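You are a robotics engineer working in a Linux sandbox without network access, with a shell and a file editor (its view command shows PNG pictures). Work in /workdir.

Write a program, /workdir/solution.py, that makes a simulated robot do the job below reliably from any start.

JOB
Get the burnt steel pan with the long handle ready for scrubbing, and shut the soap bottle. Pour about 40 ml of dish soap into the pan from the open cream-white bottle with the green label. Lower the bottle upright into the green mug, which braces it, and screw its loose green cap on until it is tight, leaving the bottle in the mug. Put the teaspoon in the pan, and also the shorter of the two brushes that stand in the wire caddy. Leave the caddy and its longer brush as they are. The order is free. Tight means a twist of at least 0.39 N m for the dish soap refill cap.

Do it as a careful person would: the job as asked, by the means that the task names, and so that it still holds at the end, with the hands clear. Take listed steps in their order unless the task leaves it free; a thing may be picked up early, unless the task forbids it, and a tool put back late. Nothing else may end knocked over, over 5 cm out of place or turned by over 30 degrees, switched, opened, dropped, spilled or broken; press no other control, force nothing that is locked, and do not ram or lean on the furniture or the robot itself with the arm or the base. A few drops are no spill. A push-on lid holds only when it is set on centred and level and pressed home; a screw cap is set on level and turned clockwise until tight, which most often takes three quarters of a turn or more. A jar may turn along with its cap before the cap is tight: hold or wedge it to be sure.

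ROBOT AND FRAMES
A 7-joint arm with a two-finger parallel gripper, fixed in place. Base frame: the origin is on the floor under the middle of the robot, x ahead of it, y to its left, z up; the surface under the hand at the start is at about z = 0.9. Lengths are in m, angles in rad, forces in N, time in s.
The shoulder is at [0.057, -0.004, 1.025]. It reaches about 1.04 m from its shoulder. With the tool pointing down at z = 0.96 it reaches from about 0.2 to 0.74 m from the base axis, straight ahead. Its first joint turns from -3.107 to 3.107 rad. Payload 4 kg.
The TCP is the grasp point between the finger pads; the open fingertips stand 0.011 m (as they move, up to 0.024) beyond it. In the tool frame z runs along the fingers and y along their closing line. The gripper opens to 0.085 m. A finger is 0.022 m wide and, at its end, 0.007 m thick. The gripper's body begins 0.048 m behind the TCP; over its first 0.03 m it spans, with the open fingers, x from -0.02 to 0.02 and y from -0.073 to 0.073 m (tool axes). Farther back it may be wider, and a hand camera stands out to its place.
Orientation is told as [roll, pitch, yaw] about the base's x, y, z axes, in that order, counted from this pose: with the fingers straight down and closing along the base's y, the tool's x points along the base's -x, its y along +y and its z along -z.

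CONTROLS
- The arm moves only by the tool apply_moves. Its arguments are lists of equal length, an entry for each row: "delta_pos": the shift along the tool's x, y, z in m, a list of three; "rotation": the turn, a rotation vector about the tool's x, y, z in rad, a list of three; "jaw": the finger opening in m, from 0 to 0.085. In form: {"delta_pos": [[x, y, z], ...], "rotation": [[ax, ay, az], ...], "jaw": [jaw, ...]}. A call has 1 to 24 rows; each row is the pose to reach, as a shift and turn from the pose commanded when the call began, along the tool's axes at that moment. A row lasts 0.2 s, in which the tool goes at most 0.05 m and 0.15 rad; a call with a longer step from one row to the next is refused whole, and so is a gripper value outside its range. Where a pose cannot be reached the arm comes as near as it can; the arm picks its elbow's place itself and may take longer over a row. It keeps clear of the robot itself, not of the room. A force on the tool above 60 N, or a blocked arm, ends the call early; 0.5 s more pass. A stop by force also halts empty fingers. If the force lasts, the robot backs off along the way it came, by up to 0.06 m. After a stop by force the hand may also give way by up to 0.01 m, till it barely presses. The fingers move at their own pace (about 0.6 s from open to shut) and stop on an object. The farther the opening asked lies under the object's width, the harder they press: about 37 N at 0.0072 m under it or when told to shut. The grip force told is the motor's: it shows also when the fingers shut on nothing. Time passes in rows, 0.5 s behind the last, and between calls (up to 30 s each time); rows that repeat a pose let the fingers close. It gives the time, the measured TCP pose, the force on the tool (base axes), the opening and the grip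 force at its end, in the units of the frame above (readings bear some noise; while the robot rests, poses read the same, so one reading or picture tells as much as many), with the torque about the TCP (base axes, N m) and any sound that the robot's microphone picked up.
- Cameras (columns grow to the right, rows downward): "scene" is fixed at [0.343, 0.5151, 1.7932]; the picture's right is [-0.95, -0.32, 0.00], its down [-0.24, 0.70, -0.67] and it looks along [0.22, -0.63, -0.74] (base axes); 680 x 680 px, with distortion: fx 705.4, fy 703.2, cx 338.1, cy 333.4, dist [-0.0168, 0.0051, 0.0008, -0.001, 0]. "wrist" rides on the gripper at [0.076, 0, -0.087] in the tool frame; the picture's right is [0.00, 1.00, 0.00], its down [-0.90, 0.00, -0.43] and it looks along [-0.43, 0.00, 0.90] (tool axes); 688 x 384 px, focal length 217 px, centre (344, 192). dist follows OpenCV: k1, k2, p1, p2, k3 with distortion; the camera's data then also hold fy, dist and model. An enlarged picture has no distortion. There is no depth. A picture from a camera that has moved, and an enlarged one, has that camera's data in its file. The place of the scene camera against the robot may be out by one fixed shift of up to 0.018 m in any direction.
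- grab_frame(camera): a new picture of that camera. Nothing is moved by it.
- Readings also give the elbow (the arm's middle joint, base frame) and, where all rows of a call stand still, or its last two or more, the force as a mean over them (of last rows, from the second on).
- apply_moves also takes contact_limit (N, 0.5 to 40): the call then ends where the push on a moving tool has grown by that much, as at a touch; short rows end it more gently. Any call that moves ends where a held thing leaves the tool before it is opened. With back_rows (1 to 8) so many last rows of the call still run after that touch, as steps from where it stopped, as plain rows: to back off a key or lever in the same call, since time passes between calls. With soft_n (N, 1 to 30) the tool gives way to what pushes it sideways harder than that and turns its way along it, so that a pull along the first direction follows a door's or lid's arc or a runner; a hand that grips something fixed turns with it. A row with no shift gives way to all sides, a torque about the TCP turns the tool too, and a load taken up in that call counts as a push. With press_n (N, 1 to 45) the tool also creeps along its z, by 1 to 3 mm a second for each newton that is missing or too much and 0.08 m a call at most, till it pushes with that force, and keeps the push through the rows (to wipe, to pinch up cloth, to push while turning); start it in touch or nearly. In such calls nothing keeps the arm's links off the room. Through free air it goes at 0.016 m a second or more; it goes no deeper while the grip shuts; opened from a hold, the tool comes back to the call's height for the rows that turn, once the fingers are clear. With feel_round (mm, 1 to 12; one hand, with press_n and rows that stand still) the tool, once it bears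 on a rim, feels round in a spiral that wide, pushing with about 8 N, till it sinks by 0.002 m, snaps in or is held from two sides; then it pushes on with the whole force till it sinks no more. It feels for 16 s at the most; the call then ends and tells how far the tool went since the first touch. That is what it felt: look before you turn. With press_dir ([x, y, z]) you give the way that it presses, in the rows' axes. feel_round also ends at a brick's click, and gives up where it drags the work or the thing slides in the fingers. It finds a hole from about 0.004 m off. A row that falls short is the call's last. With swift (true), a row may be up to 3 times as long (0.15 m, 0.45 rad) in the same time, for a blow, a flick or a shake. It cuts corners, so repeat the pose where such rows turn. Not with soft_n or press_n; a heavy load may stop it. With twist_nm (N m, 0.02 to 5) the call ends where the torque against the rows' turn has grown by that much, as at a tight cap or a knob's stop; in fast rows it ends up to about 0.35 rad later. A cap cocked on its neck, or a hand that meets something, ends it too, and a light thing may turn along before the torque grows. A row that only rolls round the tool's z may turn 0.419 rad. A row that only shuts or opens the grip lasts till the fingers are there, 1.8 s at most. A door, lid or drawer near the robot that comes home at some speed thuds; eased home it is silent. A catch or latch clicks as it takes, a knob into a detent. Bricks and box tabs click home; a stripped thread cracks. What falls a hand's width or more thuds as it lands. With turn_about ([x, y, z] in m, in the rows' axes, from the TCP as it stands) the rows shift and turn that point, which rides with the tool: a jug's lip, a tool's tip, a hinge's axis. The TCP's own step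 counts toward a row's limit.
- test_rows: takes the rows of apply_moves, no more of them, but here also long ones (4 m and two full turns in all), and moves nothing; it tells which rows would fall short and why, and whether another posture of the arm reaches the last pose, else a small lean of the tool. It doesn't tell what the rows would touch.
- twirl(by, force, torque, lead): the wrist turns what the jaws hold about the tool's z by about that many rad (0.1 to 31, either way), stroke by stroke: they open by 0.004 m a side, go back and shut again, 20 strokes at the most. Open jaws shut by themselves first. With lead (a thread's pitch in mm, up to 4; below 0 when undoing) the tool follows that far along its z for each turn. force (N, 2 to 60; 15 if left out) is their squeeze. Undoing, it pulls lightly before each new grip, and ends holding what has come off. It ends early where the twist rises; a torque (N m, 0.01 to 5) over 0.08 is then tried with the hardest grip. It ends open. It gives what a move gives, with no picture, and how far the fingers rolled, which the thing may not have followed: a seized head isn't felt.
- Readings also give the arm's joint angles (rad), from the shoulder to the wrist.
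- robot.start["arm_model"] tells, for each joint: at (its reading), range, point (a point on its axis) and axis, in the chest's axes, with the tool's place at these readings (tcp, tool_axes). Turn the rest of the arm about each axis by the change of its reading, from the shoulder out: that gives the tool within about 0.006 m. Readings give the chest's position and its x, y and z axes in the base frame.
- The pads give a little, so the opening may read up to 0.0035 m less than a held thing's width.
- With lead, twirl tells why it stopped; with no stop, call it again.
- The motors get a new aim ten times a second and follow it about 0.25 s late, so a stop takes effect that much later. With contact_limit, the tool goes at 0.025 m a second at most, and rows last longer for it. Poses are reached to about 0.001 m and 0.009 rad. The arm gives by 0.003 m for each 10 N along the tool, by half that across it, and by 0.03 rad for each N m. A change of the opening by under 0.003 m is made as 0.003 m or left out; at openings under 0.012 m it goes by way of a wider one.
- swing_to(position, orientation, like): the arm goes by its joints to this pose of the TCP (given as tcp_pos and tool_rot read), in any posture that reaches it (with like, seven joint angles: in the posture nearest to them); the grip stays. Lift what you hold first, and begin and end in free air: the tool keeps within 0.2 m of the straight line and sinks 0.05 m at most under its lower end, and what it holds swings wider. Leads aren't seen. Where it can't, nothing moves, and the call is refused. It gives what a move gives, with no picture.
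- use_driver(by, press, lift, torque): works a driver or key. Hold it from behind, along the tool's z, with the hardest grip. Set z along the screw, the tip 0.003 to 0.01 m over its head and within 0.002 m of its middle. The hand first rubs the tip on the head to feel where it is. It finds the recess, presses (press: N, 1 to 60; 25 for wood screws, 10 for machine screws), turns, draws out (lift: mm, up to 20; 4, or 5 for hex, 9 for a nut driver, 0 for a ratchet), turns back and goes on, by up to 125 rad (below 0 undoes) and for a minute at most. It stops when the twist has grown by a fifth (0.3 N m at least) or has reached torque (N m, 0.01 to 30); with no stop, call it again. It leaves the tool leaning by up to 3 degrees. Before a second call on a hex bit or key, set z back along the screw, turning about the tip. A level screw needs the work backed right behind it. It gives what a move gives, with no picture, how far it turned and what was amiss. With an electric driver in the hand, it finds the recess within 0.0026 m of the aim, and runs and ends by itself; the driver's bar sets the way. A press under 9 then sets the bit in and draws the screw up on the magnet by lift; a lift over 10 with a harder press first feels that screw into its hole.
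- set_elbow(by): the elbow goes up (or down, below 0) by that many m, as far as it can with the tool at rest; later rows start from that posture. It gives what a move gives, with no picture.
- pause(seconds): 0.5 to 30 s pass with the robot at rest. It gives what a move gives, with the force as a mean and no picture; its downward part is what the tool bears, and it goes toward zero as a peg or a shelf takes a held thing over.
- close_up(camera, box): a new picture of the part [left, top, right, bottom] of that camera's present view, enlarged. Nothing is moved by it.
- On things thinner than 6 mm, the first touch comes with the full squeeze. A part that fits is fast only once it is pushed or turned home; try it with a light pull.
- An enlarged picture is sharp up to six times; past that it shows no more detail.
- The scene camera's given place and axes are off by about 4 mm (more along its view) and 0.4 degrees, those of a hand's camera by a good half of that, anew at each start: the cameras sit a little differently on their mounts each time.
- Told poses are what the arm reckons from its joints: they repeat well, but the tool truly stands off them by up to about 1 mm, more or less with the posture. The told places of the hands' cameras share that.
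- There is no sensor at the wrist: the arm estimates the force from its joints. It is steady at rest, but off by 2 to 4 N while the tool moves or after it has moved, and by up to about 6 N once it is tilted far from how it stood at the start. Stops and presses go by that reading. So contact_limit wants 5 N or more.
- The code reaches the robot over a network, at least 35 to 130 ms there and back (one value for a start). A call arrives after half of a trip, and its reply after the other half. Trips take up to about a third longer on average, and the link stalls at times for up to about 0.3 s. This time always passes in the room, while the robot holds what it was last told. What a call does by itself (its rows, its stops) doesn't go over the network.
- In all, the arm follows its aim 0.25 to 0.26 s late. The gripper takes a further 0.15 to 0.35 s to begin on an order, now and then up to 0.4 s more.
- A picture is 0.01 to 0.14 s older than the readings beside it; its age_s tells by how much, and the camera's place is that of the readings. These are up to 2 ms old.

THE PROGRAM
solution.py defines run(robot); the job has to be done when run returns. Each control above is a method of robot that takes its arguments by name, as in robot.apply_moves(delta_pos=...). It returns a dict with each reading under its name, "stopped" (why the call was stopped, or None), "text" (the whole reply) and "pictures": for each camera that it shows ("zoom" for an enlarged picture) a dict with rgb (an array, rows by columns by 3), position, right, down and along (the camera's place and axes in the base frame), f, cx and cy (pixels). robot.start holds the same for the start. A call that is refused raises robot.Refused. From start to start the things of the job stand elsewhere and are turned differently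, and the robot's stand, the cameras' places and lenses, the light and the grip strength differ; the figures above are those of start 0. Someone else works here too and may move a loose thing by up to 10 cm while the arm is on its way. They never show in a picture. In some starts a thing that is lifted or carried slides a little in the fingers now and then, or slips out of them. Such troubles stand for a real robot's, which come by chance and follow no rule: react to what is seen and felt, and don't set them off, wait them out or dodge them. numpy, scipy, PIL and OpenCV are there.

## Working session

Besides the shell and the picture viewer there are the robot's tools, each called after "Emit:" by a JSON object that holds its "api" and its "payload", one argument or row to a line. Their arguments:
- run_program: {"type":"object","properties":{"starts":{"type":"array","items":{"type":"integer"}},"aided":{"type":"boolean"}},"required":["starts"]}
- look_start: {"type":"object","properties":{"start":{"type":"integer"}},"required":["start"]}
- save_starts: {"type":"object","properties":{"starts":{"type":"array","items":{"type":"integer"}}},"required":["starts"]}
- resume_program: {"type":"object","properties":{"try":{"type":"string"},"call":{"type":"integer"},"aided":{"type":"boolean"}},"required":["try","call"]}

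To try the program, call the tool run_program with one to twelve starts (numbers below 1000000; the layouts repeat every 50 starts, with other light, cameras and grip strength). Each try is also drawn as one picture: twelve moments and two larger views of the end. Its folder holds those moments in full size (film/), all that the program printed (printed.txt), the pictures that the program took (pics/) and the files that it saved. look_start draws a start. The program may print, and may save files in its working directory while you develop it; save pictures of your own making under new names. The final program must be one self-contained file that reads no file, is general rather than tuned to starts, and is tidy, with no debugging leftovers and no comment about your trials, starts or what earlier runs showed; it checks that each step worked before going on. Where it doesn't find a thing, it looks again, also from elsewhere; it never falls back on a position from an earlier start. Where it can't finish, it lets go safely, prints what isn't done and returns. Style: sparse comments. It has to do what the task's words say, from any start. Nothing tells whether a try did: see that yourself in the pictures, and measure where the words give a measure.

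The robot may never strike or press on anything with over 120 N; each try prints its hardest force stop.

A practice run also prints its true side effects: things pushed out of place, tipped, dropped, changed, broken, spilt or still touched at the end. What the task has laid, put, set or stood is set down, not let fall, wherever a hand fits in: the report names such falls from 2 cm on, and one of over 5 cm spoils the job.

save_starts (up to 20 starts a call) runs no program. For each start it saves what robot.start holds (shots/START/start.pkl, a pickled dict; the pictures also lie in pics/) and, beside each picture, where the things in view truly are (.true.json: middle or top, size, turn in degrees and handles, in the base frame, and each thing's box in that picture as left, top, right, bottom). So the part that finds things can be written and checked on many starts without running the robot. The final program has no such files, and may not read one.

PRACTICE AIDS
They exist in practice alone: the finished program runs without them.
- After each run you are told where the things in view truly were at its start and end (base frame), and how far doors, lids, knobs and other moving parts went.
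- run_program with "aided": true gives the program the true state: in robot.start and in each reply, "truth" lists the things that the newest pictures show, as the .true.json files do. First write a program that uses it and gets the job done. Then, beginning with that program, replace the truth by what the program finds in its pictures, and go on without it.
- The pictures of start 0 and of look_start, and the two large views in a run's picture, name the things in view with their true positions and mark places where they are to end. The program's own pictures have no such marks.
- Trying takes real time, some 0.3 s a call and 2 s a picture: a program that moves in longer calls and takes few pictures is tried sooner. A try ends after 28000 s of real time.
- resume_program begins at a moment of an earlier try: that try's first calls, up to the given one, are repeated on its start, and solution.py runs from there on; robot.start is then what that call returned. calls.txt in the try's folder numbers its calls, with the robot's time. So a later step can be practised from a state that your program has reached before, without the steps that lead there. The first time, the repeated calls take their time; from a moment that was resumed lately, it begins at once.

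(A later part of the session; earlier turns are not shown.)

```bash
cd /workdir/dev; cat src/a_base.py src/b_arm.py src/c_cam.py
```

```text
"""Soap the pan, cap the bottle in the mug, and lay the teaspoon and the short brush in the pan."""
import contextlib
import itertools

import cv2
import numpy as np
from scipy import ndimage, optimize, signal
from scipy.spatial.transform import Rotation

UP = np.array([0.0, 0.0, 1.0])
DOWNWARD = np.diag([-1.0, 1.0, -1.0])
NOTHING = np.zeros((0, 4))
COUNTER = 0.9
OPEN, PALM = 0.085, 0.051

# Sizes of the things; heights count from each thing's foot.
BOTTLE_R, BOTTLE_H, SHOULDER_H, NECK_R, NECK_H, BOTTLE_WALL = 0.033, 0.19, 0.1335, 0.0145, 0.1715, 0.0012
MUG_R, MUG_H, MUG_FLOOR = 0.040, 0.094, 0.007
CAP_R, CAP_H, CAPPED_H = 0.0183, 0.0175, 0.196
PAN_R, PAN_H, PAN_FLOOR, PAN_FLOOR_R, PAN_REACH = 0.069, 0.068, 0.004, 0.063, 0.215
SPOON_L, BRUSH_L = 0.14, 0.164
BRUSH_R, BRUSH_GRIP_H, BRUSH_HEAD_H, LONG_HEAD_H = 0.0085, 0.101, 0.153, 0.21

# The soap runs at RUNNINESS times the cube of what stands over the lip (ml and s); FILM stays on the bottle's wall.
DOSE, LEEWAY, FILM, RUNNINESS = 40.0, 4.0, 1.0, 1.5e-5
BOTTLE_GRIP_H, BOTTLE_TILT, CARRY_H = 0.118, 0.9, 0.125
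CAP_SLANT, STROKE, PRESS, TIGHT = 0.27, 2.8, 54.5, 0.39
JAWS = {"bottle": OPEN, "cap": 0.052, "spoon": 0.026, "brush": 0.038}
WIDTHS = {"bottle": 0.065, "cap": 0.036, "spoon": 0.0075, "brush": 0.016}


class Trouble(Exception):
    """A step did not work out."""


def unit(v):
    v = np.asarray(v, float)
    return v / np.linalg.norm(v, axis=-1, keepdims=True)


def heading(azimuth):
    return np.stack([np.cos(azimuth), np.sin(azimuth), np.zeros_like(azimuth)], -1)


def azimuth_of(v):
    return float(np.arctan2(v[1], v[0]))


def wrap(angle):
    return (angle + np.pi) % (2 * np.pi) - np.pi


def above(p, height=0.0):
    return np.array([p[0], p[1], COUNTER + height])


def apart(p, q):
    return float(np.hypot(p[0] - q[0], p[1] - q[1]))


def turn(rotvec):
    return cv2.Rodrigues(np.array(rotvec, float))[0]


def turn_of(R):
    return Rotation.from_matrix(R).as_rotvec()


def turn_between(a, b):
    axis = np.cross(a, b)
    return turn(axis * np.arctan2(np.linalg.norm(axis), a @ b) / (np.linalg.norm(axis) + 1e-12))


def tool_axes(azimuth, tilt=0.0, roll=0.0):
    """Fingers tilted from straight down toward the azimuth, with the camera on that side."""
    return turn(azimuth * UP) @ turn([0, -tilt, 0]) @ DOWNWARD @ turn([0, 0, np.pi + roll])


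def ring(count):
    return heading(np.arange(count) * 2 * np.pi / count)


def ramp(x, low, high):
    return np.clip((x - low) / (high - low), 0.0, 1.0)


def fingertip(jaw):
    """How far the fingertips stand beyond the TCP at this opening."""
    return float(np.interp(jaw, [0.0, 0.025, 0.045, 0.065, OPEN], [0.024, 0.024, 0.022, 0.018, 0.011]))


def beads(a, b, radius, count):
    """Spheres (x, y, z, radius) along a line."""
    return np.c_[np.linspace(a, b, count), np.full(count, radius)]


def hand_spheres(jaw):
    half = jaw / 2
    parts = [beads([0, 0, -0.10], [0, 0, -0.13], 0.039, 3), beads([0, 0, -0.16], [0, 0, -0.31], 0.047, 6),
             beads([0.066, -0.028, -0.155], [0.066, 0.028, -0.155], 0.026, 3),
             [[0.083, 0, -0.099, 0.028], [-0.052, 0, -0.092, 0.027]]]
    for side in (-1, 1):
        knuckle = side * (0.033 + 0.5 * half)
        parts += [beads([0, side * (half + 0.003), fingertip(jaw) - 0.011], [0, side * (half + 0.006), -0.015], 0.011, 3),
                  beads([0, side * (half + 0.012), -0.028], [0, knuckle, -0.048], 0.017, 3),
                  beads([0, knuckle, -0.066], [0, side * 0.012, -0.072], 0.022, 3)]
    return np.vstack(parts)


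class Kinematics:
    def __init__(self, start):
        model = start["arm_model"]
        origin, axes = np.array(start["chest position"]), np.array(start["chest axes"])
        self.at = np.array(model["at"])
        self.low, self.high = np.array(model["range"]).T
        self.points = np.array(model["point"]) @ axes + origin
        self.axes = unit(np.array(model["axis"]) @ axes)
        self.tcp = np.array(model["tcp"]) @ axes + origin
        self.tool = Rotation.from_matrix((np.array(model["tool_axes"]) @ axes).T).as_matrix()
        self.shoulder = np.array([*self.points[0, :2], self.points[1, 2]])
        self.upper, self.fore, self.hand = np.linalg.norm(np.diff([*self.points[1::2], self.tcp], axis=0), axis=1)

    def forward(self, q):
        """The TCP, the tool's axes, and a point and the axis of each joint."""
        R, shift = np.eye(3), np.zeros(3)
        points, axes = np.empty((7, 3)), np.empty((7, 3))
        for i in range(7):
            points[i], axes[i] = R @ self.points[i] + shift, R @ self.axes[i]
            R = R @ turn(self.axes[i] * (q[i] - self.at[i]))
            shift = points[i] - R @ self.points[i]
        return R @ self.tcp + shift, R @ self.tool, points, axes

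    def follow(self, q, p, R):
        """The posture that reaches the pose from a nearby posture, or None."""
        for k in range(25):
            tcp, tool, points, axes = self.forward(q)
            error = np.r_[p - tcp, 0.3 * turn_of(R @ tool.T)]
            if k > 3 and np.linalg.norm(error) < 5e-4:
                return q
            J = np.vstack([np.cross(axes, tcp - points).T, 0.3 * axes.T])
            inverse = J.T @ np.linalg.inv(J @ J.T + 1e-4 * np.eye(6))
            ease = np.clip(self.low + 0.4 - q, 0, None) - np.clip(q - self.high + 0.4, 0, None)
            ease[2] -= 0.2 * q[2]
            step = inverse @ error + (k < 3) * (np.eye(7) - inverse @ J) @ ease
            q = np.clip(q + step * min(1.0, 0.4 / (np.abs(step).max() + 1e-9)), self.low, self.high)
        return None

    def solve(self, p, R):
        """An elbow-up posture, with the wrist bent downward where its joints have room for that, or None."""
        wrist = p - self.hand * R[:, 2] - self.shoulder
        span = np.linalg.norm(wrist)
        bend = (span ** 2 - self.upper ** 2 - self.fore ** 2) / (2 * self.upper * self.fore)
        if not -0.9 < bend < 0.995:
            return None
        q = np.zeros(7)
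        q[0], q[3] = azimuth_of(wrist), np.arccos(bend)
        q[1] = np.arccos(wrist[2] / span) - np.arctan2(self.fore * np.sin(q[3]), self.upper + self.fore * bend)
        _, tool, _, axes = self.forward(q)
        basis = np.array([np.cross(axes[5], axes[4]), axes[5], axes[4]])
        M = basis @ R @ tool.T @ basis.T
        a, b, c = np.arctan2(M[1, 2], M[0, 2]), np.arccos(np.clip(M[2, 2], -1, 1)), np.arctan2(M[2, 1], -M[2, 0])
        c *= np.sign(axes[4] @ axes[6])
        found = [self.follow(np.r_[q[:4], seed], p, R) for seed in ([a, b, c], [wrap(a + np.pi), -b, wrap(c + np.pi)])]
        return max((q for q in found if q is not None), default=None,
                   key=lambda q: min((self.high - np.abs(q))[4::2].min(), 0.6) + 0.1 * (q[5] > 0))

    def margin(self, q):
        return float(min((q - self.low).min(), (self.high - q).min()))

    def radial(self, p):
        return azimuth_of(p - self.shoulder)


def post_distance(P, centre, radius, top):
    out = np.hypot(P[:, 0] - centre[0], P[:, 1] - centre[1]) - radius
    return corner_distance(out, P[:, 2] - COUNTER - top)


def corner_distance(*gaps):
    gaps = np.array(gaps)
    return np.linalg.norm(np.maximum(gaps, 0), axis=0) + np.minimum(gaps.max(axis=0), 0)


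def rod_distance(P, a, b, radius):
    along = np.clip((P - a) @ (b - a) / ((b - a) @ (b - a)), 0, 1)
    return np.linalg.norm(P - a - along[:, None] * (b - a), axis=1) - radius


class World:
    """Where the things were last seen, and how near a set of spheres comes to them."""

    def __init__(self):
        self.at = {}
        self.facing = {}
        self.inward = None
        self.spots = []

    def braced(self):
        return {"bottle", "mug"} <= set(self.at) and apart(self.at["bottle"], self.at["mug"]) < MUG_R

    def note(self, name, place, facing):
        """Takes in a sighting; the mug goes with the bottle that stands in it."""
        if name == "bottle" and self.braced():
            self.at["mug"] = above(place + (self.at["mug"] - place) * 0.002 / max(apart(self.at["mug"], place), 0.002))
        self.at[name], self.facing[name] = place, facing

    def along(self):
        """The direction along the wall from the pan toward the caddy."""
        left = np.cross(UP, self.inward)
        return left * np.sign((self.at["caddy"] - self.at["pan"]) @ left)

    def distances(self, P):
        at, facing = self.at, self.facing
        yield "counter", P[:, 2] - COUNTER
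        if "bottle" in at:
            for radius, top in ((BOTTLE_R, 0.145), (0.027, 0.163), (0.02, 0.2)):
                yield "bottle", post_distance(P, at["bottle"], radius, top)
        if "mug" in at:
            yield "mug", post_distance(P, at["mug"], MUG_R, MUG_H)
            yield "mug", post_distance(P, at["mug"] + 0.06 * heading(facing["mug"]), 0.017, 0.085)
        if "cap" in at:
            yield "cap", post_distance(P, at["cap"], CAP_R, CAP_H)
        for name, radius in (("spoon", 0.012), ("brush", 0.035)):
            if name in at:
                half = 0.06 * heading(facing.get(name) or 0.0)
                yield name, rod_distance(P, at[name] - half, at[name] + half, radius)
        if "pan" in at:
            wall = np.abs(np.hypot(*(P - at["pan"]).T[:2]) - PAN_R + 0.003) - 0.004
            yield "pan", corner_distance(wall, P[:, 2] - COUNTER - PAN_H)
            way = heading(facing["pan"])
            yield "pan", rod_distance(P, above(at["pan"], 0.056) + PAN_R * way,
                                      above(at["pan"], 0.087) + (PAN_REACH - 0.01) * way, 0.013)
        if self.inward is None:
            return
        depth = P @ self.inward
        yield "wall", max(at["pan"] @ self.inward + PAN_R, at["caddy"] @ self.inward + 0.12) - depth
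        front, side, height = at["caddy"] @ self.inward - depth, (P - at["caddy"]) @ self.along(), P[:, 2] - COUNTER
        for reach, half, top in ((0.04, 0.155, 0.095), (0.012, 0.142, 0.165), (0.045, 0.12, 0.165)):
            yield "caddy", corner_distance(front - reach, np.abs(side) - half, height - top)
        yield "caddy", corner_distance(front - 0.04, np.abs(side - 0.03) - 0.08, height - 0.25)
        yield "tap", corner_distance(front - 0.22, np.abs(side - 0.2) - 0.04, height - 0.40)

    def clearance(self, spheres, skip=()):
        return min((float((d - spheres[:, 3]).min()) for name, d in self.distances(spheres[:, :3]) if name not in skip),
                   default=1.0)


def between(a, b, step, swivel):
    """Poses from a to b, at most a step and a swivel apart."""
    spin = turn_of(a[1].T @ b[1])
    count = int(max(1, np.ceil(np.linalg.norm(b[0] - a[0]) / step), np.ceil(np.linalg.norm(spin) / swivel)))
    return [(a[0] + (b[0] - a[0]) * k / count, a[1] @ turn(spin * k / count)) for k in range(1, count + 1)]


def through(poses, step, swivel):
    return poses[:1] + [pose for a, b in zip(poses, poses[1:]) for pose in between(a, b, step, swivel)]


def placed(spheres, p, R):
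    return np.c_[spheres[:, :3] @ R.T + p, spheres[:, 3]]


LIFTS = ((0, 0), (0, 0.04), (0.3, 0), (0.3, 0.05), (0, 0.1), (0.6, 0), (0.6, 0.06), (0.3, 0.12), (0, 0.18))


class Arm:
    def __init__(self, robot, world):
        self.robot, self.world = robot, world
        self.model = Kinematics(robot.start)
        self.jaw = OPEN
        self.load = NOTHING
        self.note(robot.start)

    def note(self, reply):
        self.p = np.array(reply["tcp_pos"])
        self.R = Rotation.from_euler("xyz", reply["tool_rot"]).as_matrix() @ DOWNWARD
        self.q = np.array(reply["joint angles"])
        self.width = reply["gripper_width"]
        self.force, self.torque = np.array(reply.get("mean force", reply["force"])), np.array(reply["torque"])
        self.time = reply["t"]
        self.stopped = reply["stopped"]

    def rows(self, poses, **options):
        self.note(self.robot.apply_moves(delta_pos=[(self.R.T @ (p - self.p)).tolist() for p, _ in poses],
                                         rotation=[turn_of(self.R.T @ R).tolist() for _, R in poses],
                                         jaw=[float(self.jaw)] * len(poses), **options))

    def trace(self, poses, step=0.04, swivel=0.12, **options):
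        """Moves through the poses; False where the arm was stopped or fell short."""
        path = through([(self.p, self.R)] + poses, step, swivel)[1:]
        size = int(np.ceil(len(path) / np.ceil(len(path) / 24)))
        for k in range(0, len(path), size):
            part = path[k:k + size]
            self.rows(part, **options)
            if not self.stopped and not self.near(*part[-1], 0.006, 0.025) and self.near(*part[-1], 0.03, 0.1):
                self.rows(part[-1:], **options)
            if self.stopped or not self.near(*part[-1], 0.006, 0.025):
                return False
        return True

    def move(self, poses, **options):
        if not self.trace(poses, **options):
            raise Trouble("the arm was stopped on its way" if self.stopped else "the arm did not get to its pose")

    def go(self, p, R=None, **options):
        return self.trace([(p, self.R if R is None else R)], **options)

    def near(self, p, R, shift, angle):
        return np.linalg.norm(p - self.p) < shift and np.linalg.norm(turn_of(self.R.T @ R)) < angle

    def settle(self, p, R, shift=0.001, angle=0.008):
        for _ in range(4):
            if self.near(p, R, shift, angle):
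                return
            self.go(p, R)

    def feel(self, p, R=None, limit=6.0, step=0.003):
        """Creeps toward the pose; True where something was touched on the way."""
        self.go(p, R, step=step, contact_limit=limit)
        return bool(self.stopped)

    def withdraw(self, p):
        """Draws the hand off a thing; parting from it can end the first call."""
        self.go(p, step=0.02) or self.go(p, step=0.02)

    def grip(self, jaw):
        if jaw != self.jaw:
            self.jaw = jaw
            self.rows([(self.p, self.R)] * 2)

    def wait(self, seconds):
        self.note(self.robot.pause(seconds=seconds))

    def body(self, p, R, q=None, jaw=None):
        """Spheres over the hand and its load and, given a posture, over the arm's links."""
        parts = [placed(np.vstack([hand_spheres(self.width if jaw is None else jaw), self.load]), p, R)]
        if q is not None:
            shoulder, elbow, wrist = self.model.forward(q)[2][1::2]
            parts += [beads(shoulder, elbow, 0.052, 10)[2:], beads(elbow, wrist, 0.052, 8)]
        return np.vstack(parts)

    def room(self, poses, skip=(), jaw=None, q=None):
        """The least clearance along the poses and the postures that reach them; -1 where one is out of reach."""
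        least, postures = 1.0, []
        for p, R in poses:
            q = self.model.solve(p, R) if q is None else self.model.follow(q, p, R)
            if q is None or self.model.margin(q) < 0.06:
                return -1.0, None
            least = min(least, self.world.clearance(self.body(p, R, q, jaw), skip))
            postures.append(q)
        return least, np.array(postures)

    def choose(self, options, skip=(), jaw=None, onward=False, need=0.003, enough=0.03, nimble=True):
        """Of (cost, poses, label) options, the poses and label with most room and ease for the arm."""
        best, chosen = -np.inf, None
        for cost, poses, label in sorted(options, key=lambda option: option[0]):
            if 2.0 - cost <= best:
                break
            path = through([(self.p, self.R)] * onward + poses, 0.06, 0.25)[onward:]
            room, postures = self.room(path, skip, jaw, self.q if onward else None)
            if room < need:
                continue
            ease = min(min(self.model.margin(q) + 0.1, abs(q[5]) if nimble else 1.0) for q in postures)
            rating = np.sqrt(min(room / enough, 1.0)) + min(ease / 0.35, 1.0) - cost
            if rating > best:
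                best, chosen = rating, (poses, label)
        if chosen is None:
            raise Trouble("there is no room for the hand")
        return chosen

    def stations(self, a, b, splits=2):
        """Postures to swing through from a to b, so that the hand does not sag on its way."""
        middle = (a + b) / 2
        ends = [self.model.forward(q)[0][2] for q in (a, b)]
        lowest = min(self.model.forward(q)[0][2] for q in np.linspace(a, b, 7))
        p, R = self.model.forward(middle)[:2]
        if splits == 0 or lowest > min(ends) - 0.03:
            return [b]
        middle = self.model.follow(middle, np.r_[p[:2], np.mean(ends)], R)
        return [b] if middle is None else self.stations(a, middle, splits - 1) + self.stations(middle, b, splits - 1)

    def swing_room(self, stations):
        postures = [q for a, b in zip(stations, stations[1:]) for q in np.linspace(a, b, int(np.abs(b - a).max() / 0.08) + 3)]
        return min(self.world.clearance(self.body(*self.model.forward(q)[:2], q)) for q in postures)

    def swing(self, q, splits=2):
        p, R = self.model.forward(q)[:2]
        try:
            self.note(self.robot.swing_to(position=p.tolist(), like=q.tolist(),
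                                          orientation=Rotation.from_matrix(R @ DOWNWARD).as_euler("xyz").tolist()))
        except self.robot.Refused:
            self.stopped = None
            return splits > 0 and self.swing((self.q + q) / 2, splits - 1) and self.swing(q, splits - 1)
        return not self.stopped

    def raised(self, p, R, q, height):
        """The pose lifted to that height, leant and drawn back as far as reach and room require, and its posture."""
        out, side = heading(self.model.radial(p) + np.array([0, np.pi / 2]))
        need = min(0.02, self.room([(p, R)], q=q)[0] - 0.003)
        most, found = -1.0, ((p, R), q)
        for lean, back in LIFTS:
            top = above(p, max(height, p[2] - COUNTER)) - back * out, turn(-lean * side) @ R
            room, postures = self.room(between((p, R), top, 0.05, 0.2), q=q)
            if postures is not None and room > need:
                room = self.world.clearance(self.body(*top, postures[-1]))
                if room > most + 0.005:
                    most, found = room, (top, postures[-1])
                if most > 0.03:
                    break
        return found

    def rise(self):
        """Lifts the hand to above the tallest of the loose things."""
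        if self.p[2] < COUNTER + 0.23:
            self.go(*self.raised(self.p, self.R, self.q, 0.26)[0], step=0.03)

    def travel(self, p, R, detour=True):
        """Goes through free air to the pose, over whatever is in the way."""
        goal = self.model.solve(p, R)
        if goal is None:
            raise Trouble("a pose is out of reach")
        routes = []
        for height in (0.0, 0.16, 0.24, 0.30, 0.36):
            (first, a), (second, b) = self.raised(self.p, self.R, self.q, height), self.raised(p, R, goal, height)
            room, postures = self.room(between(first, second, 0.04, 0.12), q=a)
            if room > 0 and np.abs(np.diff([a, *postures, b], axis=0)).max() < 0.4:
                routes.append((min(room, 0.035) + 0.002, [first, second], []))
            stations = self.stations(a, b)
            routes.append((min(self.swing_room([a] + stations), 0.035), [first], stations))
            if max(route[0] for route in routes) >= 0.035:
                break
        room, poses, stations = max(routes, key=lambda route: route[0])
        if room < 0.004 and detour:
            azimuth = self.model.radial((self.p + p) / 2)
            self.travel(above(self.model.shoulder + 0.5 * heading(azimuth), 0.36), tool_axes(azimuth, 0.9), False)
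            return self.travel(p, R, False)
        if room < 0.004:
            raise Trouble("no free way was found")
        if not self.near(*poses[-1], 0.003, 0.015):
            self.move(poses)
        for q in stations:
            if not self.swing(q) and (self.stopped or not self.go(*self.model.forward(q)[:2])):
                raise Trouble("the arm was stopped on its way")
        if not self.near(p, R, 0.003, 0.015):
            self.move([(p, R)], step=0.03)


EYE = np.array([0.076, 0.0, -0.087])
EYE_AXES = np.array([[0.0, 1.0, 0.0], [-0.902, 0.0, -0.4317], [-0.4317, 0.0, 0.902]])


def blocked(eye, rays, spheres):
    offsets = spheres[:, :3] - eye
    tangent = np.sum(offsets ** 2, axis=1) - spheres[:, 3] ** 2
    return (rays @ offsets[tangent > 0].T > np.sqrt(tangent[tangent > 0])).any(-1)


def hand_blocks(jaw):
    """Corners of convex blocks that hold the parts of the gripper which its own camera sees."""
    half, tip = jaw / 2, fingertip(jaw)
    plates = ((0.012, [(half, tip + 0.0015), (half + 0.009, tip + 0.0015), (half + 0.018, tip - 0.04), (half, tip - 0.04)]),
              (0.021, [(half + 0.002, tip - 0.036), (half + 0.022, tip - 0.036), (half + 0.034, tip - 0.056),
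                       (0.045, -0.1), (0.0, -0.075)]),
              (0.040, [(0.0, -0.064), (0.022, -0.064), (0.04, -0.085), (0.0, -0.085)]))
    return [np.array([[x, side * y, z] for x in (-depth, depth) for y, z in corners])
            for depth, corners in plates for side in (-1, 1)]


class View:
    """A picture with its camera. Colours are logarithms, counted from the given grey."""

    def __init__(self, picture, grey=None, correction=None):
        self.told = np.array(picture["position"], float)
        self.told_axes = Rotation.from_matrix([picture["right"], picture["down"], picture["along"]]).as_matrix()
        self.focal = np.array([picture["f"], picture.get("fy", picture["f"])], float)
        self.centre = np.array([picture["cx"], picture["cy"]], float) - 0.5
        self.dist = picture.get("dist")
        self.correct(np.zeros(6) if correction is None else correction)
        self.rgb = np.asarray(picture["rgb"], np.float32)
        self.grey = np.median(self.rgb, axis=(0, 1)) + 1 if grey is None else grey
        self.hidden = np.zeros(self.rgb.shape[:2], np.uint8)
        self.blurred = {}

    def correct(self, correction):
        """Shifts and turns the camera in its own axes."""
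        self.position = self.told + correction[:3] @ self.told_axes
        self.axes = turn(correction[3:]) @ self.told_axes

    def project(self, P):
        local = (np.asarray(P, float) - self.position) @ self.axes.T
        flat = local[..., :2] / np.maximum(local[..., 2:], 1e-3)
        if self.dist is not None:
            k1, k2, p1, p2, k3 = self.dist
            x, y = np.clip(flat[..., 0], -1.5, 1.5), np.clip(flat[..., 1], -1.5, 1.5)
            r2 = x * x + y * y
            gain = 1 + r2 * (k1 + r2 * (k2 + r2 * k3))
            flat = np.stack([x * gain + 2 * p1 * x * y + p2 * (r2 + 2 * x * x),
                             y * gain + p1 * (r2 + 2 * y * y) + 2 * p2 * x * y], -1)
        return flat * self.focal + self.centre

    def ray(self, pixel):
        flat = (np.asarray(pixel, float) - self.centre) / self.focal
        return unit(np.concatenate([flat, np.ones_like(flat[..., :1])], -1) @ self.axes)

    def scale(self, P):
        """Pixels to the metre at a point."""
        return self.focal[0] / np.maximum((P - self.position) @ self.axes[2], 0.01)

    def hide(self, spheres, blocks=()):
        rows, columns = self.hidden.shape
        rays = self.ray(np.stack(np.meshgrid(np.arange(1.5, columns, 4), np.arange(1.5, rows, 4)), -1))
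        hit = blocked(self.position, rays, spheres).astype(np.uint8)
        self.hidden |= cv2.resize(hit, (columns, rows), interpolation=cv2.INTER_NEAREST)
        self.blurred = {}
        for block in blocks:
            cv2.fillConvexPoly(self.hidden, cv2.convexHull(np.clip(self.project(block), -2e4, 2e4).astype(np.int32)), 1)

    def sample(self, P, blur=0.7):
        """Lightness, green over red and green over blue at the points; NaN where they are out of sight."""
        blur = max(0.5, round(2 * blur) / 2)
        if blur not in self.blurred:
            red, green, blue = cv2.split(np.log(cv2.GaussianBlur(self.rgb, (0, 0), blur) / np.float32(self.grey) + 0.06))
            self.blurred[blur] = cv2.merge([(red + 2 * green + blue) / 4, green - red, green - blue])
            self.blurred[blur][self.hidden > 0] = np.nan
        pixels = np.clip(self.project(P), -9, 9999).astype(np.float32)
        count = pixels.size // 2
        values = cv2.remap(self.blurred[blur], np.resize(pixels, (count // 512 + 1, 512, 2)), None, cv2.INTER_LINEAR,
                           borderMode=cv2.BORDER_CONSTANT, borderValue=(np.nan,) * 3)
        return values.reshape(-1, 3)[:count].T.reshape(3, *pixels.shape[:-1])


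def average(values, share=0.5):
    """The mean over the last axis; NaN where less than that share of it is in sight."""
    seen = np.isfinite(values).sum(-1)
    return np.where(seen >= share * values.shape[-1], np.nansum(values, -1) / np.maximum(seen, 1), np.nan)


def lattice(halves, steps):
    axes = [np.arange(-round(half / step), round(half / step) + 1) * step for half, step in zip(halves, steps)]
    return np.stack(np.meshgrid(*axes, indexing="ij"), -1).reshape(-1, len(axes))


def patch(centre, half, step):
    return centre + lattice([half, half, 0], [step] * 3)


def peak(score, places):
    scores = np.nan_to_num(score(places), nan=-1.0)
    return places[scores.argmax()], float(scores.max())


def edge_marks(view, points, outward, measure, reach):
    """Where the measure falls most steeply across an outline: pixels, and normals scaled by how clear that is."""
    steps = np.linspace(-1.3, 1.3, 53) * reach
    scale = view.scale(points)
    pixel = 1 / np.median(scale)
    profile = measure(*view.sample(points[:, None] + steps[:, None] * outward[:, None], 1.0))
    width = max(0.1 * reach, 0.7 * pixel) / (steps[1] - steps[0])
    fall = -2.5 * width * ndimage.gaussian_filter1d(profile, width, axis=1, order=1, mode="nearest", truncate=2.5)
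    fall = np.nan_to_num(fall) * (np.abs(steps) <= reach) * (1 - 0.25 * (steps / reach) ** 2)
    tangent = unit(np.gradient(view.project(points), axis=0) + 1e-9)
    marks = view.project(points + steps[fall.argmax(1), None] * outward)
    return marks, tangent[:, ::-1] * [1, -1] / scale[:, None], ramp(fall.max(1), 0.02, 0.08)


def fit_outline(views, outline, params, spread, reaches):
    """Fits outline(params, view), a list of (points, outward, measure), to edges; also gives the share that fits."""
    prior = params = np.array(params, float)
    for reach in reaches:
        found = [edge_marks(view, *part, reach) for view in views for part in outline(params, view)]
        marks, normals, weights = (np.concatenate(column) for column in zip(*found))
        slack = reach / 4

        def misses(x):
            pixels = np.concatenate([view.project(part[0]) for view in views for part in outline(x, view)])
            return np.sum((pixels - marks) * normals, axis=1) / slack

        params = optimize.least_squares(lambda x: np.r_[weights * np.arcsinh(misses(x)), (x - prior) / spread],
                                        params, loss="soft_l1", x_scale=spread, max_nfev=25).x
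    return params, float(np.mean((weights > 0.3) & (np.abs(misses(params)) < 1.5)))


def circle(centre, radius, measure, axis=UP, span=(-np.pi, np.pi), count=72):
    outward = heading(np.linspace(*span, count, endpoint=False)) @ turn_between(UP, axis).T
    return centre + radius * outward, outward, measure
```

```bash
cd /workdir/dev; cat src/d_a_score.py src/d_fit.py
```

```text
def disc(radius):
    return np.vstack([np.zeros((1, 3)), 0.5 * radius * ring(5), radius * ring(10)])


def flanks(view, places, axis=UP):
    """Unit vectors that run across both the axis and the line of sight."""
    return unit(np.cross(axis, places - view.position) + 1e-9)


def middle_value(values):
    """The median over the last axis of what is in sight."""
    rank = np.isfinite(values).sum(-1, keepdims=True) // 2
    return np.take_along_axis(np.sort(values, -1), rank, -1)


def green(lightness, over_red, over_blue):
    return np.minimum(over_red, 0.7 * over_blue + 0.05)


def mug_green(lightness, over_red, over_blue):
    return ramp(over_red, 0.25, 0.5) * ramp(over_blue, 0.1, 0.3) * ramp(over_red - over_blue, -0.15, 0.0)


def cream(lightness, over_red, over_blue):
    return 0.3 * lightness + np.minimum(over_red, 0.14) + 0.7 * np.minimum(over_blue, 0.07)


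def tan(lightness, over_red, over_blue):
    return ramp(over_blue - over_red, 0.12, 0.3) * ramp(-over_red, 0.02, 0.08) * ramp(over_red, -0.5, -0.33)


def mug_score(view, places):
    """A green wall under an opening that is light at its edge and dark at its floor."""
    out, to = ring(12), view.position - places
    wall = places[:, None, None] + MUG_R * 0.95 * out + np.array([0.02, 0.05, 0.075])[:, None, None] * UP
    shown = (to @ out.T - MUG_R) / np.linalg.norm(to, axis=1, keepdims=True)
    glaze = average(np.where(shown > 0.6 * shown.max(1, keepdims=True), mug_green(*view.sample(wall)).mean(1), np.nan), 0.15)
    inside = view.sample(places[:, None] + (MUG_H - 0.004) * UP + 0.032 * out)
    beside = places[:, None] + 0.05 * UP + np.array([-0.056, 0.056])[:, None] * flanks(view, places)[:, None]
    bare = 1 - average(ramp(green(*inside), 0.1, 0.4)) - 0.4 * np.nan_to_num(average(mug_green(*view.sample(beside))))
    floor = average(view.sample(places[:, None] + 0.02 * UP + disc(0.012))[0])
    handle = np.nan_to_num(mug_green(*view.sample(places[:, None] + 0.07 * UP + 0.058 * ring(36)))).max(1)
    well = average(ramp(inside[0] - floor[:, None], 0.15, 0.6)) ** 2 * handle
    slant = ramp(shown.max(1), 0.1, 0.25)
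    return bare * (np.where(slant > 0, slant * glaze, 0) + np.where(slant < 1, (1 - slant) * well, 0))


def bottle_score(view, places):
    """A light, faintly green shape of the bottle's outline."""
    heights = np.linspace(0.01, 0.18, 9)
    radii = np.interp(heights, [SHOULDER_H, NECK_H], [BOTTLE_R, NECK_R])[:, None]
    axis, across = places[:, None] + heights[:, None] * UP, flanks(view, places)[:, None]
    inner, outer = (view.sample(np.concatenate([axis + gap * across, axis - gap * across], 1))
                    for gap in (0.6 * radii, radii + 0.013))
    tinted = ramp(inner[1], 0.02, 0.07) * ramp(inner[2], -0.11, -0.04)
    return average(tinted * ramp(cream(*inner) - cream(*outer), 0.0, 0.15), 0.6)


def cap_score(view, places):
    """A yellowish green spot with no green round it."""
    centres = places[:, None] + CAP_H / 2 * UP
    inner, outer = view.sample(centres + disc(0.012)), green(*view.sample(centres + 0.033 * ring(12)))
    ground = np.clip(middle_value(outer), -0.05, 0.1)
    spot = ramp(green(*inner) - ground, 0.04, 0.16) * ramp(inner[2] - inner[1], -0.2, -0.05)
    return average(spot) * (1 - average(ramp(outer - ground, 0.06, 0.2), 0.2)) ** 2


def pan_score(view, places):
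    """A burnt floor, seen through the rim, that is darker than what lies round the pan."""
    floor = places[:, None] + PAN_FLOOR * UP + np.vstack([disc(0.035), 0.054 * ring(16)])
    share = (PAN_H - PAN_FLOOR) / (view.position[2] - floor[..., 2:])
    passing = floor + share * (view.position - floor) - places[:, None]
    lightness, over_red, _ = view.sample(floor, 0.002 * view.scale(places.mean(0)).clip(0, 2000))
    lightness[np.hypot(passing[..., 0], passing[..., 1]) > PAN_R - 0.005] = np.nan
    outer = view.sample(places[:, None] + PAN_H * UP + (PAN_R + 0.014) * ring(20))[0]
    burnt = ramp(middle_value(outer) - lightness, 0.25, 0.7) * ramp(over_red, -0.6, -0.4)
    return average(burnt, 0.2) * average(ramp(outer - middle_value(lightness), 0.2, 0.5), 0.3)


def handle_score(view, pan, azimuths):
    """A black bar that stands out from the pan toward each azimuth."""
    reach = np.linspace(0.105, PAN_REACH - 0.015, 10)[:, None]
    line = pan + reach * heading(azimuths)[:, None] + (0.052 + 0.19 * reach) * UP
    across = 0.021 * flanks(view, line, heading(azimuths)[:, None])
    left, bar, right = (view.sample(line + side * across)[0] for side in (-1, 0, 1))
    return average(ramp(left - bar, 0.05, 0.4) / 2 + ramp(right - bar, 0.05, 0.4) / 2) ** 2


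def tuft_score(view, heads):
    """A tan ball of a brush head's size."""
    across = flanks(view, heads)
    plane = np.stack([across, flanks(view, heads, across), 0 * across], 1)
    tuft, around = (average(tan(*view.sample(heads[:, None] + shape @ plane, 0.002 * view.scale(heads.mean(0)).clip(0, 2000))))
                    for shape in (disc(0.017), 0.04 * ring(12)))
    return tuft * (1 - 0.8 * around)


def wood_score(view, points, axis):
    """A pale rod of the brush handle's width through each point."""
    across = flanks(view, points, axis)
    inner, outer = (view.sample(np.stack([points - gap * across, points + gap * across]), 0.0005 * view.scale(points).mean())
                    for gap in (0.65 * BRUSH_R, 1.3 * BRUSH_R))
    wood = ramp(inner[0], -0.9, -0.3) * ramp(inner[1], -0.33, -0.2) * ramp(inner[2] - inner[1], -0.02, 0.08)
    steps = ramp(np.linalg.norm([1, 3, 3] * (inner - outer).T, axis=-1).T, 0.08, 0.8) * ramp((inner - outer)[0], -0.6, 0.0)
    return average(np.sqrt(np.prod(wood * steps, axis=0)))


def caddy_score(view, places):
    """Two tufts side by side, the lower of them over the place."""
    taller = [tuft_score(view, places + LONG_HEAD_H * UP + shift) for shift in 0.04 * ring(6)]
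    return tuft_score(view, places + BRUSH_HEAD_H * UP) * (0.25 + 0.75 * np.nan_to_num(taller, nan=0.3).max(0))


def agreed(score, views, *args):
    """A score over several views, counted a little lower where few of them see the place."""
    scores = np.array([score(view, *args) for view in views])
    return np.nansum(scores, 0) / (np.isfinite(scores).sum(0) + 0.15 * (len(views) - 1) + 1e-9)


def counter_map(view, centre, half, step):
    """The counter round a point, as if seen from straight above."""
    places = patch(centre, half, step)
    side = round(np.sqrt(len(places)))
    return view.sample(places.reshape(side, side, 3), 0.4 * step * view.scale(centre).clip(0, 4000))


def oddness(view, centre, half, step):
    """How much each point of the counter differs from the plain surface round it."""
    colour = counter_map(view, centre, half, step)
    unseen = np.isnan(colour[0])
    nearest = tuple(ndimage.distance_transform_edt(unseen, return_distances=False, return_indices=True))
    levels = np.clip(np.nan_to_num(np.dstack([layer[nearest] for layer in colour])) * 50 + 150, 0, 255).astype(np.uint8)
    plain = cv2.medianBlur(levels, 2 * round(0.022 / step) + 1)
    change = np.abs(levels - plain.astype(np.float32)) @ [0.02, 0.03, 0.03]
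    uneven = cv2.morphologyEx(plain[..., 0], cv2.MORPH_GRADIENT, np.ones((2 * round(0.005 / step) + 1,) * 2)) / 50
    return np.where(unseen, np.nan, ramp(change - 0.7 * uneven, 0.06, 0.3))


def spoon_scores(views, centre, half, step, azimuths):
    """For each place of a patch, how well a spoon's shape matches there, and the azimuth of its bowl."""
    odd = np.array([oddness(view, above(centre, 0.006), half + 0.102, step) for view in views], np.float32)
    looks = np.isfinite(odd).sum(0).astype(np.float32)
    seen, odd = np.sign(looks), np.nansum(odd, 0) / (looks + 0.1 * (len(views) - 1) + 1e-6)
    border, offsets = round(0.102 / step), patch(0, 0.102, step)
    scores = []
    for azimuth in azimuths:
        along, across = (offsets @ turn(azimuth * UP)).T[:2].reshape(2, 2 * border + 1, -1)
        oval, across = np.hypot((along - 0.048) / 0.022, across / 0.0145), np.abs(across)
        shaft = (along > -0.068) & (along < 0.022)
        zones = [shaft & (across < 0.003), oval < 0.9, shaft & (np.abs(across - 0.011) < 0.005),
                 (np.abs(oval - 1.4) < 0.3) & (along > 0.03)]
        zones += [(np.abs(along - end) < 0.012) & (across < 0.004) for end in (-0.085, 0.085)]
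        means = []
        for zone in zones:
            kernel = (zone / zone.sum()).astype(np.float32)
            total, share = (cv2.filter2D(layer, -1, kernel)[border:-border, border:-border] for layer in (odd, seen))
            means.append((total + 0.012) / (share + 0.08))
        handle, bowl, sides, halo, *ends = means
        shape = np.maximum(handle - sides, 0) * np.maximum(bowl - halo + 0.3 * handle, 0) / 1.3
        scores.append((np.sqrt(shape) * (1 - 0.6 * np.max(ends, 0))).ravel())
    return np.max(scores, 0), azimuths[np.argmax(scores, 0)]


def edge_direction(views, centre):
    """The azimuth, to a quarter turn, of the long straight edges on the counter."""
    angles, votes = np.radians(np.arange(0, 180, 0.5)), np.zeros(360)
    for view in views:
        slopes = np.nan_to_num(np.gradient(counter_map(view, centre, 0.5, 0.003)[0]))
        rows, columns = np.nonzero(np.hypot(*slopes) > 0.03)
        normals = np.arctan2(slopes[1], slopes[0])[rows, columns]
        for k, angle in enumerate(angles):
            fits = np.abs(np.sin(normals - angle)) < 0.15
            votes[k] += np.sum(np.bincount((rows[fits] * np.cos(angle) + columns[fits] * np.sin(angle) + 500.3).astype(int) // 2) ** 2.0)
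    return float(angles[votes.reshape(2, -1).sum(0).argmax()])


# For each thing: its score in wide pictures, and the least score that is worth a closer look.
LOOKS = {"bottle": (bottle_score, 0.3), "mug": (mug_score, 0.25), "cap": (cap_score, 0.25), "pan": (pan_score, 0.2),
         "caddy": (caddy_score, 0.15), "spoon": (None, 0.25),
         "brush": (lambda view, places: tuft_score(view, places + 0.02 * UP), 0.3)}


def search(name, views, centre, half, allowed):
    """The likeliest of the allowed places for a thing, its facing there and the score; or None."""
    score, least = LOOKS[name]
    step = 0.003 if name == "spoon" else 0.01
    half = step * round(half / step)
    places, azimuths = patch(above(centre), half, step), np.radians(np.arange(0.0, 360.0, 6.0))
    scores, facings, free = np.zeros(len(places)), np.zeros(len(places)), allowed(places)
    if name == "spoon":
        scores, facings = spoon_scores(views, centre, half, step, azimuths)
        scores = scores * free
    elif free.any():
        scores[free] = agreed(score, views, places[free])
    if name == "pan":
        floors, scores = scores, np.zeros(len(places))
        for k in np.argsort(-floors)[:300]:
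            handles = agreed(handle_score, views, places[k], azimuths)
            scores[k], facings[k] = floors[k] * (0.3 + 0.7 * handles.max()), azimuths[handles.argmax()]
    best = scores.argmax()
    return (places[best], facings[best], scores[best]) if scores[best] > least else None


def light(lightness, over_red, over_blue):
    return np.exp(lightness) / average(np.exp(lightness), 0.3)[..., None]


def dark(*colour):
    return -light(*colour)


def mouth_outline(mouth, axis=UP):
    return [circle(mouth, NECK_R, light, axis), circle(mouth, NECK_R - BOTTLE_WALL, dark, axis)]


def mouth_score(view, places, axis=UP):
    """How much a thin light ring like the bottle's mouth stands out round each place."""
    middle = NECK_R - BOTTLE_WALL / 2
    inner, rim, outer = (view.sample(places[:, None] + circle(0, middle + gap, None, axis, count=32)[0],
                                     0.0003 * view.scale(places.mean(0)))[0] for gap in (-0.0016, 0, 0.0016))
    return average(0.6 * np.tanh((rim - inner) / 0.15) + 0.4 * np.tanh((rim - outer) / 0.15), 0.6)


def near_mouth(view, mouth, axis, half):
    """The bottle's mouth as seen from a few centimetres away, or None."""
    sight = turn_between(UP, unit(mouth - view.position))
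    mouth, score = peak(lambda places: mouth_score(view, places, axis),
                        mouth + lattice([half] * 3, [0.0007, 0.0007, 0.0015]) @ sight.T)
    if score < 0.4:
        return None
    return fit_outline([view], lambda x, _: mouth_outline(x, axis), mouth, [0.002] * 3, (0.001, 0.0006, 0.0004))[0]


def fit_bottle(view, foot, _):
    mouth, score = peak(lambda places: mouth_score(view, places), patch(foot + BOTTLE_H * UP, 0.028, 0.0007))
    log("score", round(score, 2))
    if score < 0.45:
        return None
    xy = fit_outline([view], lambda x, _: mouth_outline(np.r_[x, mouth[2]]), mouth[:2], [0.002] * 2, (0.001, 0.0005))[0]
    return np.r_[xy, foot[2]], None


def mug_rim_score(view, places):
    """How much a thin green ring stands out round each place."""
    blur = 0.0006 * view.scale(places.mean(0))
    inner, rim, outer = (view.sample(places[:, None] + MUG_H * UP + (MUG_R + gap) * ring(32), blur)[1]
                         for gap in (-0.006, -0.0015, 0.003))
    return average(ramp(rim - inner, 0.015, 0.07) * (0.5 + 0.5 * ramp(rim - outer, 0.015, 0.07)))


def fit_mug(view, place, facing):
    place, score = peak(lambda places: mug_rim_score(view, places), patch(place, 0.03, 0.0012))
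    log("score", round(score, 2))
    if score < 0.5:
        return None
    handles = np.nan_to_num(average(mug_green(*view.sample(place + 0.07 * UP + 0.058 * ring(72)[:, None] + disc(0.007)))))
    xy = fit_outline([view], lambda x, _: [circle(above(x, MUG_H), x[2], lambda *colour: colour[1])],
                     [*place[:2], MUG_R], [0.003] * 3, (0.003, 0.0015))[0]
    return above(xy), azimuth_of(handles ** 4 @ ring(72)) if handles.max() > 0.3 else facing


def pan_rim_score(view, places):
    """How well the burnt floor, its edge and the rim all show round each place."""
    blur, gap = 0.0008 * view.scale(places.mean(0)).clip(0, 4000), max(0.0025, 1.5 / view.scale(places.mean(0)))
    rim = [view.sample(places[:, None] + PAN_H * UP + (PAN_R + side * gap) * ring(40), blur)[0] for side in (-1, 0, 1)]
    floor, wall = (view.sample(places[:, None] + PAN_FLOOR * UP + (PAN_FLOOR_R + side * gap) * ring(40), blur)[0]
                   for side in (-1, 1))
    edges = average(ramp(np.ptp(rim, axis=0), 0.05, 0.35), 0.25) + np.nan_to_num(average(ramp(wall - floor, 0.05, 0.35), 0.25))
    return pan_score(view, places) * edges / 2


def fit_pan(view, place, facing):
    for half, step in ((0.036, 0.003), (0.004, 0.0005)):
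        place, score = peak(lambda places: pan_rim_score(view, places), patch(place, half, step))
    log("score", round(score, 2))
    if score < 0.4:
        return None
    azimuths = np.radians(np.arange(0.0, 360.0, 2.0))
    handles = np.nan_to_num(handle_score(view, place, azimuths))
    return place, azimuth_of((handles > 0.8 * handles.max()) @ heading(azimuths)) if handles.max() > 0.45 else facing


def cap_blob(view, centre):
    """The middle of the green shape near the centre, its least half width, and the direction of that."""
    across = turn_between(UP, unit(view.position - centre))[:, :2]
    tint = green(*view.sample(centre + lattice([0.036] * 2, [0.0005] * 2).reshape(145, 145, 2) @ across.T, 1.0))
    ground, full = np.percentile(np.nan_to_num(tint), [30, 95])
    labels, _ = ndimage.label(ndimage.binary_opening(tint > ground + max(0.3 * (full - ground), 0.05), iterations=2))
    if not labels.any():
        return centre, 0.0, UP
    shape = cv2.moments(cv2.convexHull(np.argwhere(labels == np.bincount(labels[labels > 0]).argmax()).astype(np.int32)))
    spreads, axes = np.linalg.eigh(np.array([[shape["mu20"], shape["mu11"]], [shape["mu11"], shape["mu02"]]]) / shape["m00"])
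    middle = 0.0005 * np.array([shape["m10"], shape["m01"]]) / shape["m00"] - 0.036
    return centre + across @ middle, 0.001 * np.sqrt(spreads[0]), across @ axes[:, 0]


def fit_cap(view, place, facing):
    """The loose cap. It has a facing, that of its axis, only where it lies on its side."""
    raised = (0.0 if facing is None else CAP_R - CAP_H / 2) * UP
    place, score = peak(lambda places: cap_score(view, places + raised), patch(place, 0.03, 0.003))
    middle, narrow, way = cap_blob(view, place + raised + CAP_H / 2 * UP)
    log("score", round(score, 2), round(narrow, 4))
    if score < 0.35 or not 0.007 < narrow < 0.023:
        return None
    sight = unit(view.position - middle)
    if sight[2] > 0.93 and view.position[2] > COUNTER + 0.26:
        facing = None if narrow > 0.88 * CAP_R else azimuth_of(way)
    height = COUNTER + (CAP_H / 2 if facing is None else CAP_R)
    return above(middle + sight * (height - middle[2]) / sight[2]), facing


def cap_outline(view, foot, seen_at):
    """An upright cap's outline: its lower edge on the side that faces the camera, its upper edge on the other."""
    points, outward, measure = circle(foot, CAP_R - 0.0003, lambda _, over_red, over_blue: over_red + over_blue)
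    away = outward @ (view.position - seen_at) < CAP_R
    return [(points + np.outer(away, CAP_H * UP), outward, measure)]


def cap_hollowness(view, face, axis):
    """How much a rim stands out from the middle of one of the cap's faces."""
    def contrast(places):
        inner, rim = (view.sample(places[:, None] + circle(0, radius, None, axis, count=32)[0], 1.5) for radius in (0.0135, 0.0167))
        return average(ramp(np.abs(rim[0] - inner[0]), 0.05, 0.25) * ramp(green(*rim), 0.08, 0.16))

    return peak(contrast, face + patch(0, 0.001, 0.0005) @ turn_between(UP, axis).T)[1]


def fit_spoon(view, place, facing):
    """The middle of the spoon and the azimuth of its bowl; only a picture from afar tells its two ends apart."""
    swing = 180.0 if view.position[2] > COUNTER + 0.22 else 12.0
    for half, step, turns in ((0.03, 0.002, np.arange(-swing, swing + 1, 6.0)), (0.005, 0.001, np.arange(-6.0, 6.1, 1.5))):
        scores, facings = spoon_scores([view], place, half, step, (facing or 0.0) + np.radians(turns))
        place, facing = patch(place, half, step)[scores.argmax()], facings[scores.argmax()]
    log("score", round(scores.max(), 2))
    return (place, facing) if scores.max() > 0.35 else None


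def fit_brush(view, place, _):
    """The brush where it lies on the counter: its middle and the azimuth of its head."""
    ways = ring(120)

    def score(rows):
        way = ways[rows[:, 3].astype(int)][:, None]
        handle = rows[:, None, :3] + np.linspace(-0.07, 0.015, 7)[:, None] * (way + 0.08 * UP) + 0.014 * UP
        return wood_score(view, handle, way) * tuft_score(view, rows[:, :3] + 0.054 * way[:, 0] + 0.02 * UP)

    middles = patch(place, 0.064, 0.004)
    rows = np.c_[np.repeat(middles, 40, 0), np.tile(np.arange(0, 120, 3), len(middles))]
    best, _ = peak(score, rows)
    best, top = peak(score, (best + lattice([0.006, 0.006, 0, 2], [0.001, 0.001, 1, 1])))
    log("score", round(top, 2))
    return (best[:3], azimuth_of(ways[int(best[3])])) if top > 0.2 else None


def fit_stem(views, head):
    """The upright handle under the short brush's head: a point at the height of the grip, and its axis."""
    heights = np.linspace(-0.016, 0.012, 8)[:, None]
    grip, score = peak(lambda places: agreed(wood_score, views, places[:, None] + heights * UP, UP),
                       patch(above(head, BRUSH_GRIP_H), 0.028, 0.001))
    log("stem", round(score, 2))
    if score < 0.5:
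        return None

    def sides(x, view):
        axis = np.r_[x[2:], 1.0]
        line = np.r_[x[:2], grip[2]] + heights * axis
        return [(line + BRUSH_R * out, out, lambda *colour: colour[0]) for out in np.multiply.outer([-1, 1], flanks(view, line, axis))]

    x = fit_outline(views, sides, [*grip[:2], 0, 0], [0.003, 0.003, 0.1, 0.1], (0.003, 0.0015))[0]
    return np.r_[x[:2], grip[2]], unit([*x[2:], 1.0])


FITS = {"bottle": fit_bottle, "mug": fit_mug, "pan": fit_pan, "cap": fit_cap, "spoon": fit_spoon, "brush": fit_brush}


def displacement(before, after, centre, radius):
    """How far the thing round a point has plainly shifted between two pictures of the fixed camera."""
    step, reach = 0.003, 37
    size = round(radius / step)
    old, new = (counter_map(view, centre, count * step, step)[:2] for view, count in ((before, size), (after, size + reach)))
    inside = np.linalg.norm(patch(0, size * step, step), axis=1).reshape(old.shape[1:]) < radius
    known, seen = np.isfinite(old[0]) & inside, np.isfinite(new[0])

    def total(wide, narrow):
        return signal.correlate(np.where(seen, wide, 0.0), np.where(known, narrow, 0.0), "valid", "fft")

    count = total(1.0, 1.0) + 0.01
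    joint = first = second = 0.0
    for a, b in zip(old, new):
        joint = joint + total(b, a) - total(1.0, a) * total(b, 1.0) / count
        first = first + total(1.0, a * a) - total(1.0, a) ** 2 / count
        second = second + total(b * b, 1.0) - total(b, 1.0) ** 2 / count
    match = np.where(count > 0.2 * inside.sum(), 2 * joint / (first + second + 0.005 * count), np.nan).ravel()
    shifts = patch(0, reach * step, step)
    here = np.nan_to_num(match[np.linalg.norm(shifts, axis=1) < 0.008], nan=0.65).max()
    match = np.nan_to_num(match)
    log("moved", round(here, 2), round(match.max(), 2), shifts[match.argmax()].round(3), round(count[reach, reach] / inside.sum(), 2), round(match[np.linalg.norm(shifts, axis=1) > 0.03].max(), 2))
    return shifts[match.argmax()] * (match.max() > max(0.65, here + 0.15))


def differ(before, after):
    """Whether something lies on the pan's floor in one map of it and not in the other."""
    inside = np.linalg.norm(patch(0, 0.06, 0.001), axis=1).reshape(121, 121) < 0.057
    old, new = (ndimage.gaussian_filter(floor[0], 1.0) for floor in (before, after))
    new = new - middle_value((new - old)[inside])
    change = np.maximum(new - ndimage.maximum_filter(old, 5), ndimage.minimum_filter(old, 5) - new)
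    log("in pan", np.sum(inside & (change > 0.12)))
    return np.sum(inside & (change > 0.12)) > 400


def soap_level(view, mouth, axis):
    """The height of the soap in the bottle, from its edge on the far wall as seen through the mouth; or None."""
    heights = np.arange(SHOULDER_H, 0.015, -0.0002)
    foot = mouth - BOTTLE_H * axis
    wall = circle(foot, BOTTLE_R - BOTTLE_WALL, None, axis, azimuth_of(mouth - view.position) + np.array([-0.5, 0.5]), 70)[0]
    P = wall - np.outer(wall[:, 2] - foot[2], axis / axis[2]) + heights[:, None, None] * axis
    colour = view.sample(P, 0.5)
    for window in (mouth, mouth - (BOTTLE_H - NECK_H + 0.003) * axis):
        rays = P - view.position
        passing = view.position + rays * ((window - view.position) @ axis / (rays @ axis))[..., None]
        colour[:, np.linalg.norm(passing - window, axis=-1) > NECK_R - BOTTLE_WALL - 0.0004] = np.nan
    lightness, over_red, over_blue = average(colour, 0.3)
    seen = np.flatnonzero(np.isfinite(lightness))
    if len(seen) < 100:
        return None
    red, blueness = (lightness - 0.75 * over_red + 0.25 * over_blue)[seen], (over_red - over_blue)[seen]
    blueness = ndimage.gaussian_filter1d(blueness, 8, mode="nearest")
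    soapy = np.flatnonzero(blueness > np.minimum.accumulate(blueness) + 0.1)
    if len(soapy) < 15:
        return None
    fall = -10 * ndimage.gaussian_filter1d(red, 4, order=1, mode="nearest")
    fall[np.abs(np.arange(len(seen)) - soapy[0] + 20) > 45] = 0
    edges = signal.find_peaks(fall, height=max(0.06, 0.2 * fall.max()))[0]
    return float(heights[seen[edges[0]]]) if len(edges) else None


def millilitres(level):
    return 1e6 * np.pi * (BOTTLE_R - BOTTLE_WALL) ** 2 * (level - 0.002)


def capacity(angles):
    """How many millilitres the bottle keeps at these tilts."""
    heights = np.arange(0.0025, BOTTLE_H, 0.001)
    radii = np.interp(heights, [SHOULDER_H, NECK_H], [BOTTLE_R, NECK_R]) - BOTTLE_WALL
    depth = np.clip(((BOTTLE_H - heights) / np.tan(angles)[..., None] - radii[-1]) / radii, -1, 1)
    return 1e3 * np.sum(radii ** 2 * (np.arccos(-depth) + depth * np.sqrt(1 - depth ** 2)), axis=-1)


def brim_angle(volume):
    """The tilt at which so many millilitres reach the lip."""
    angles = np.linspace(1.8, 0.6, 121)
    return float(np.interp(volume, capacity(angles), angles))


def outflow(excess, seconds):
    return excess - (excess ** -2.0 + 2 * RUNNINESS * seconds) ** -0.5
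```

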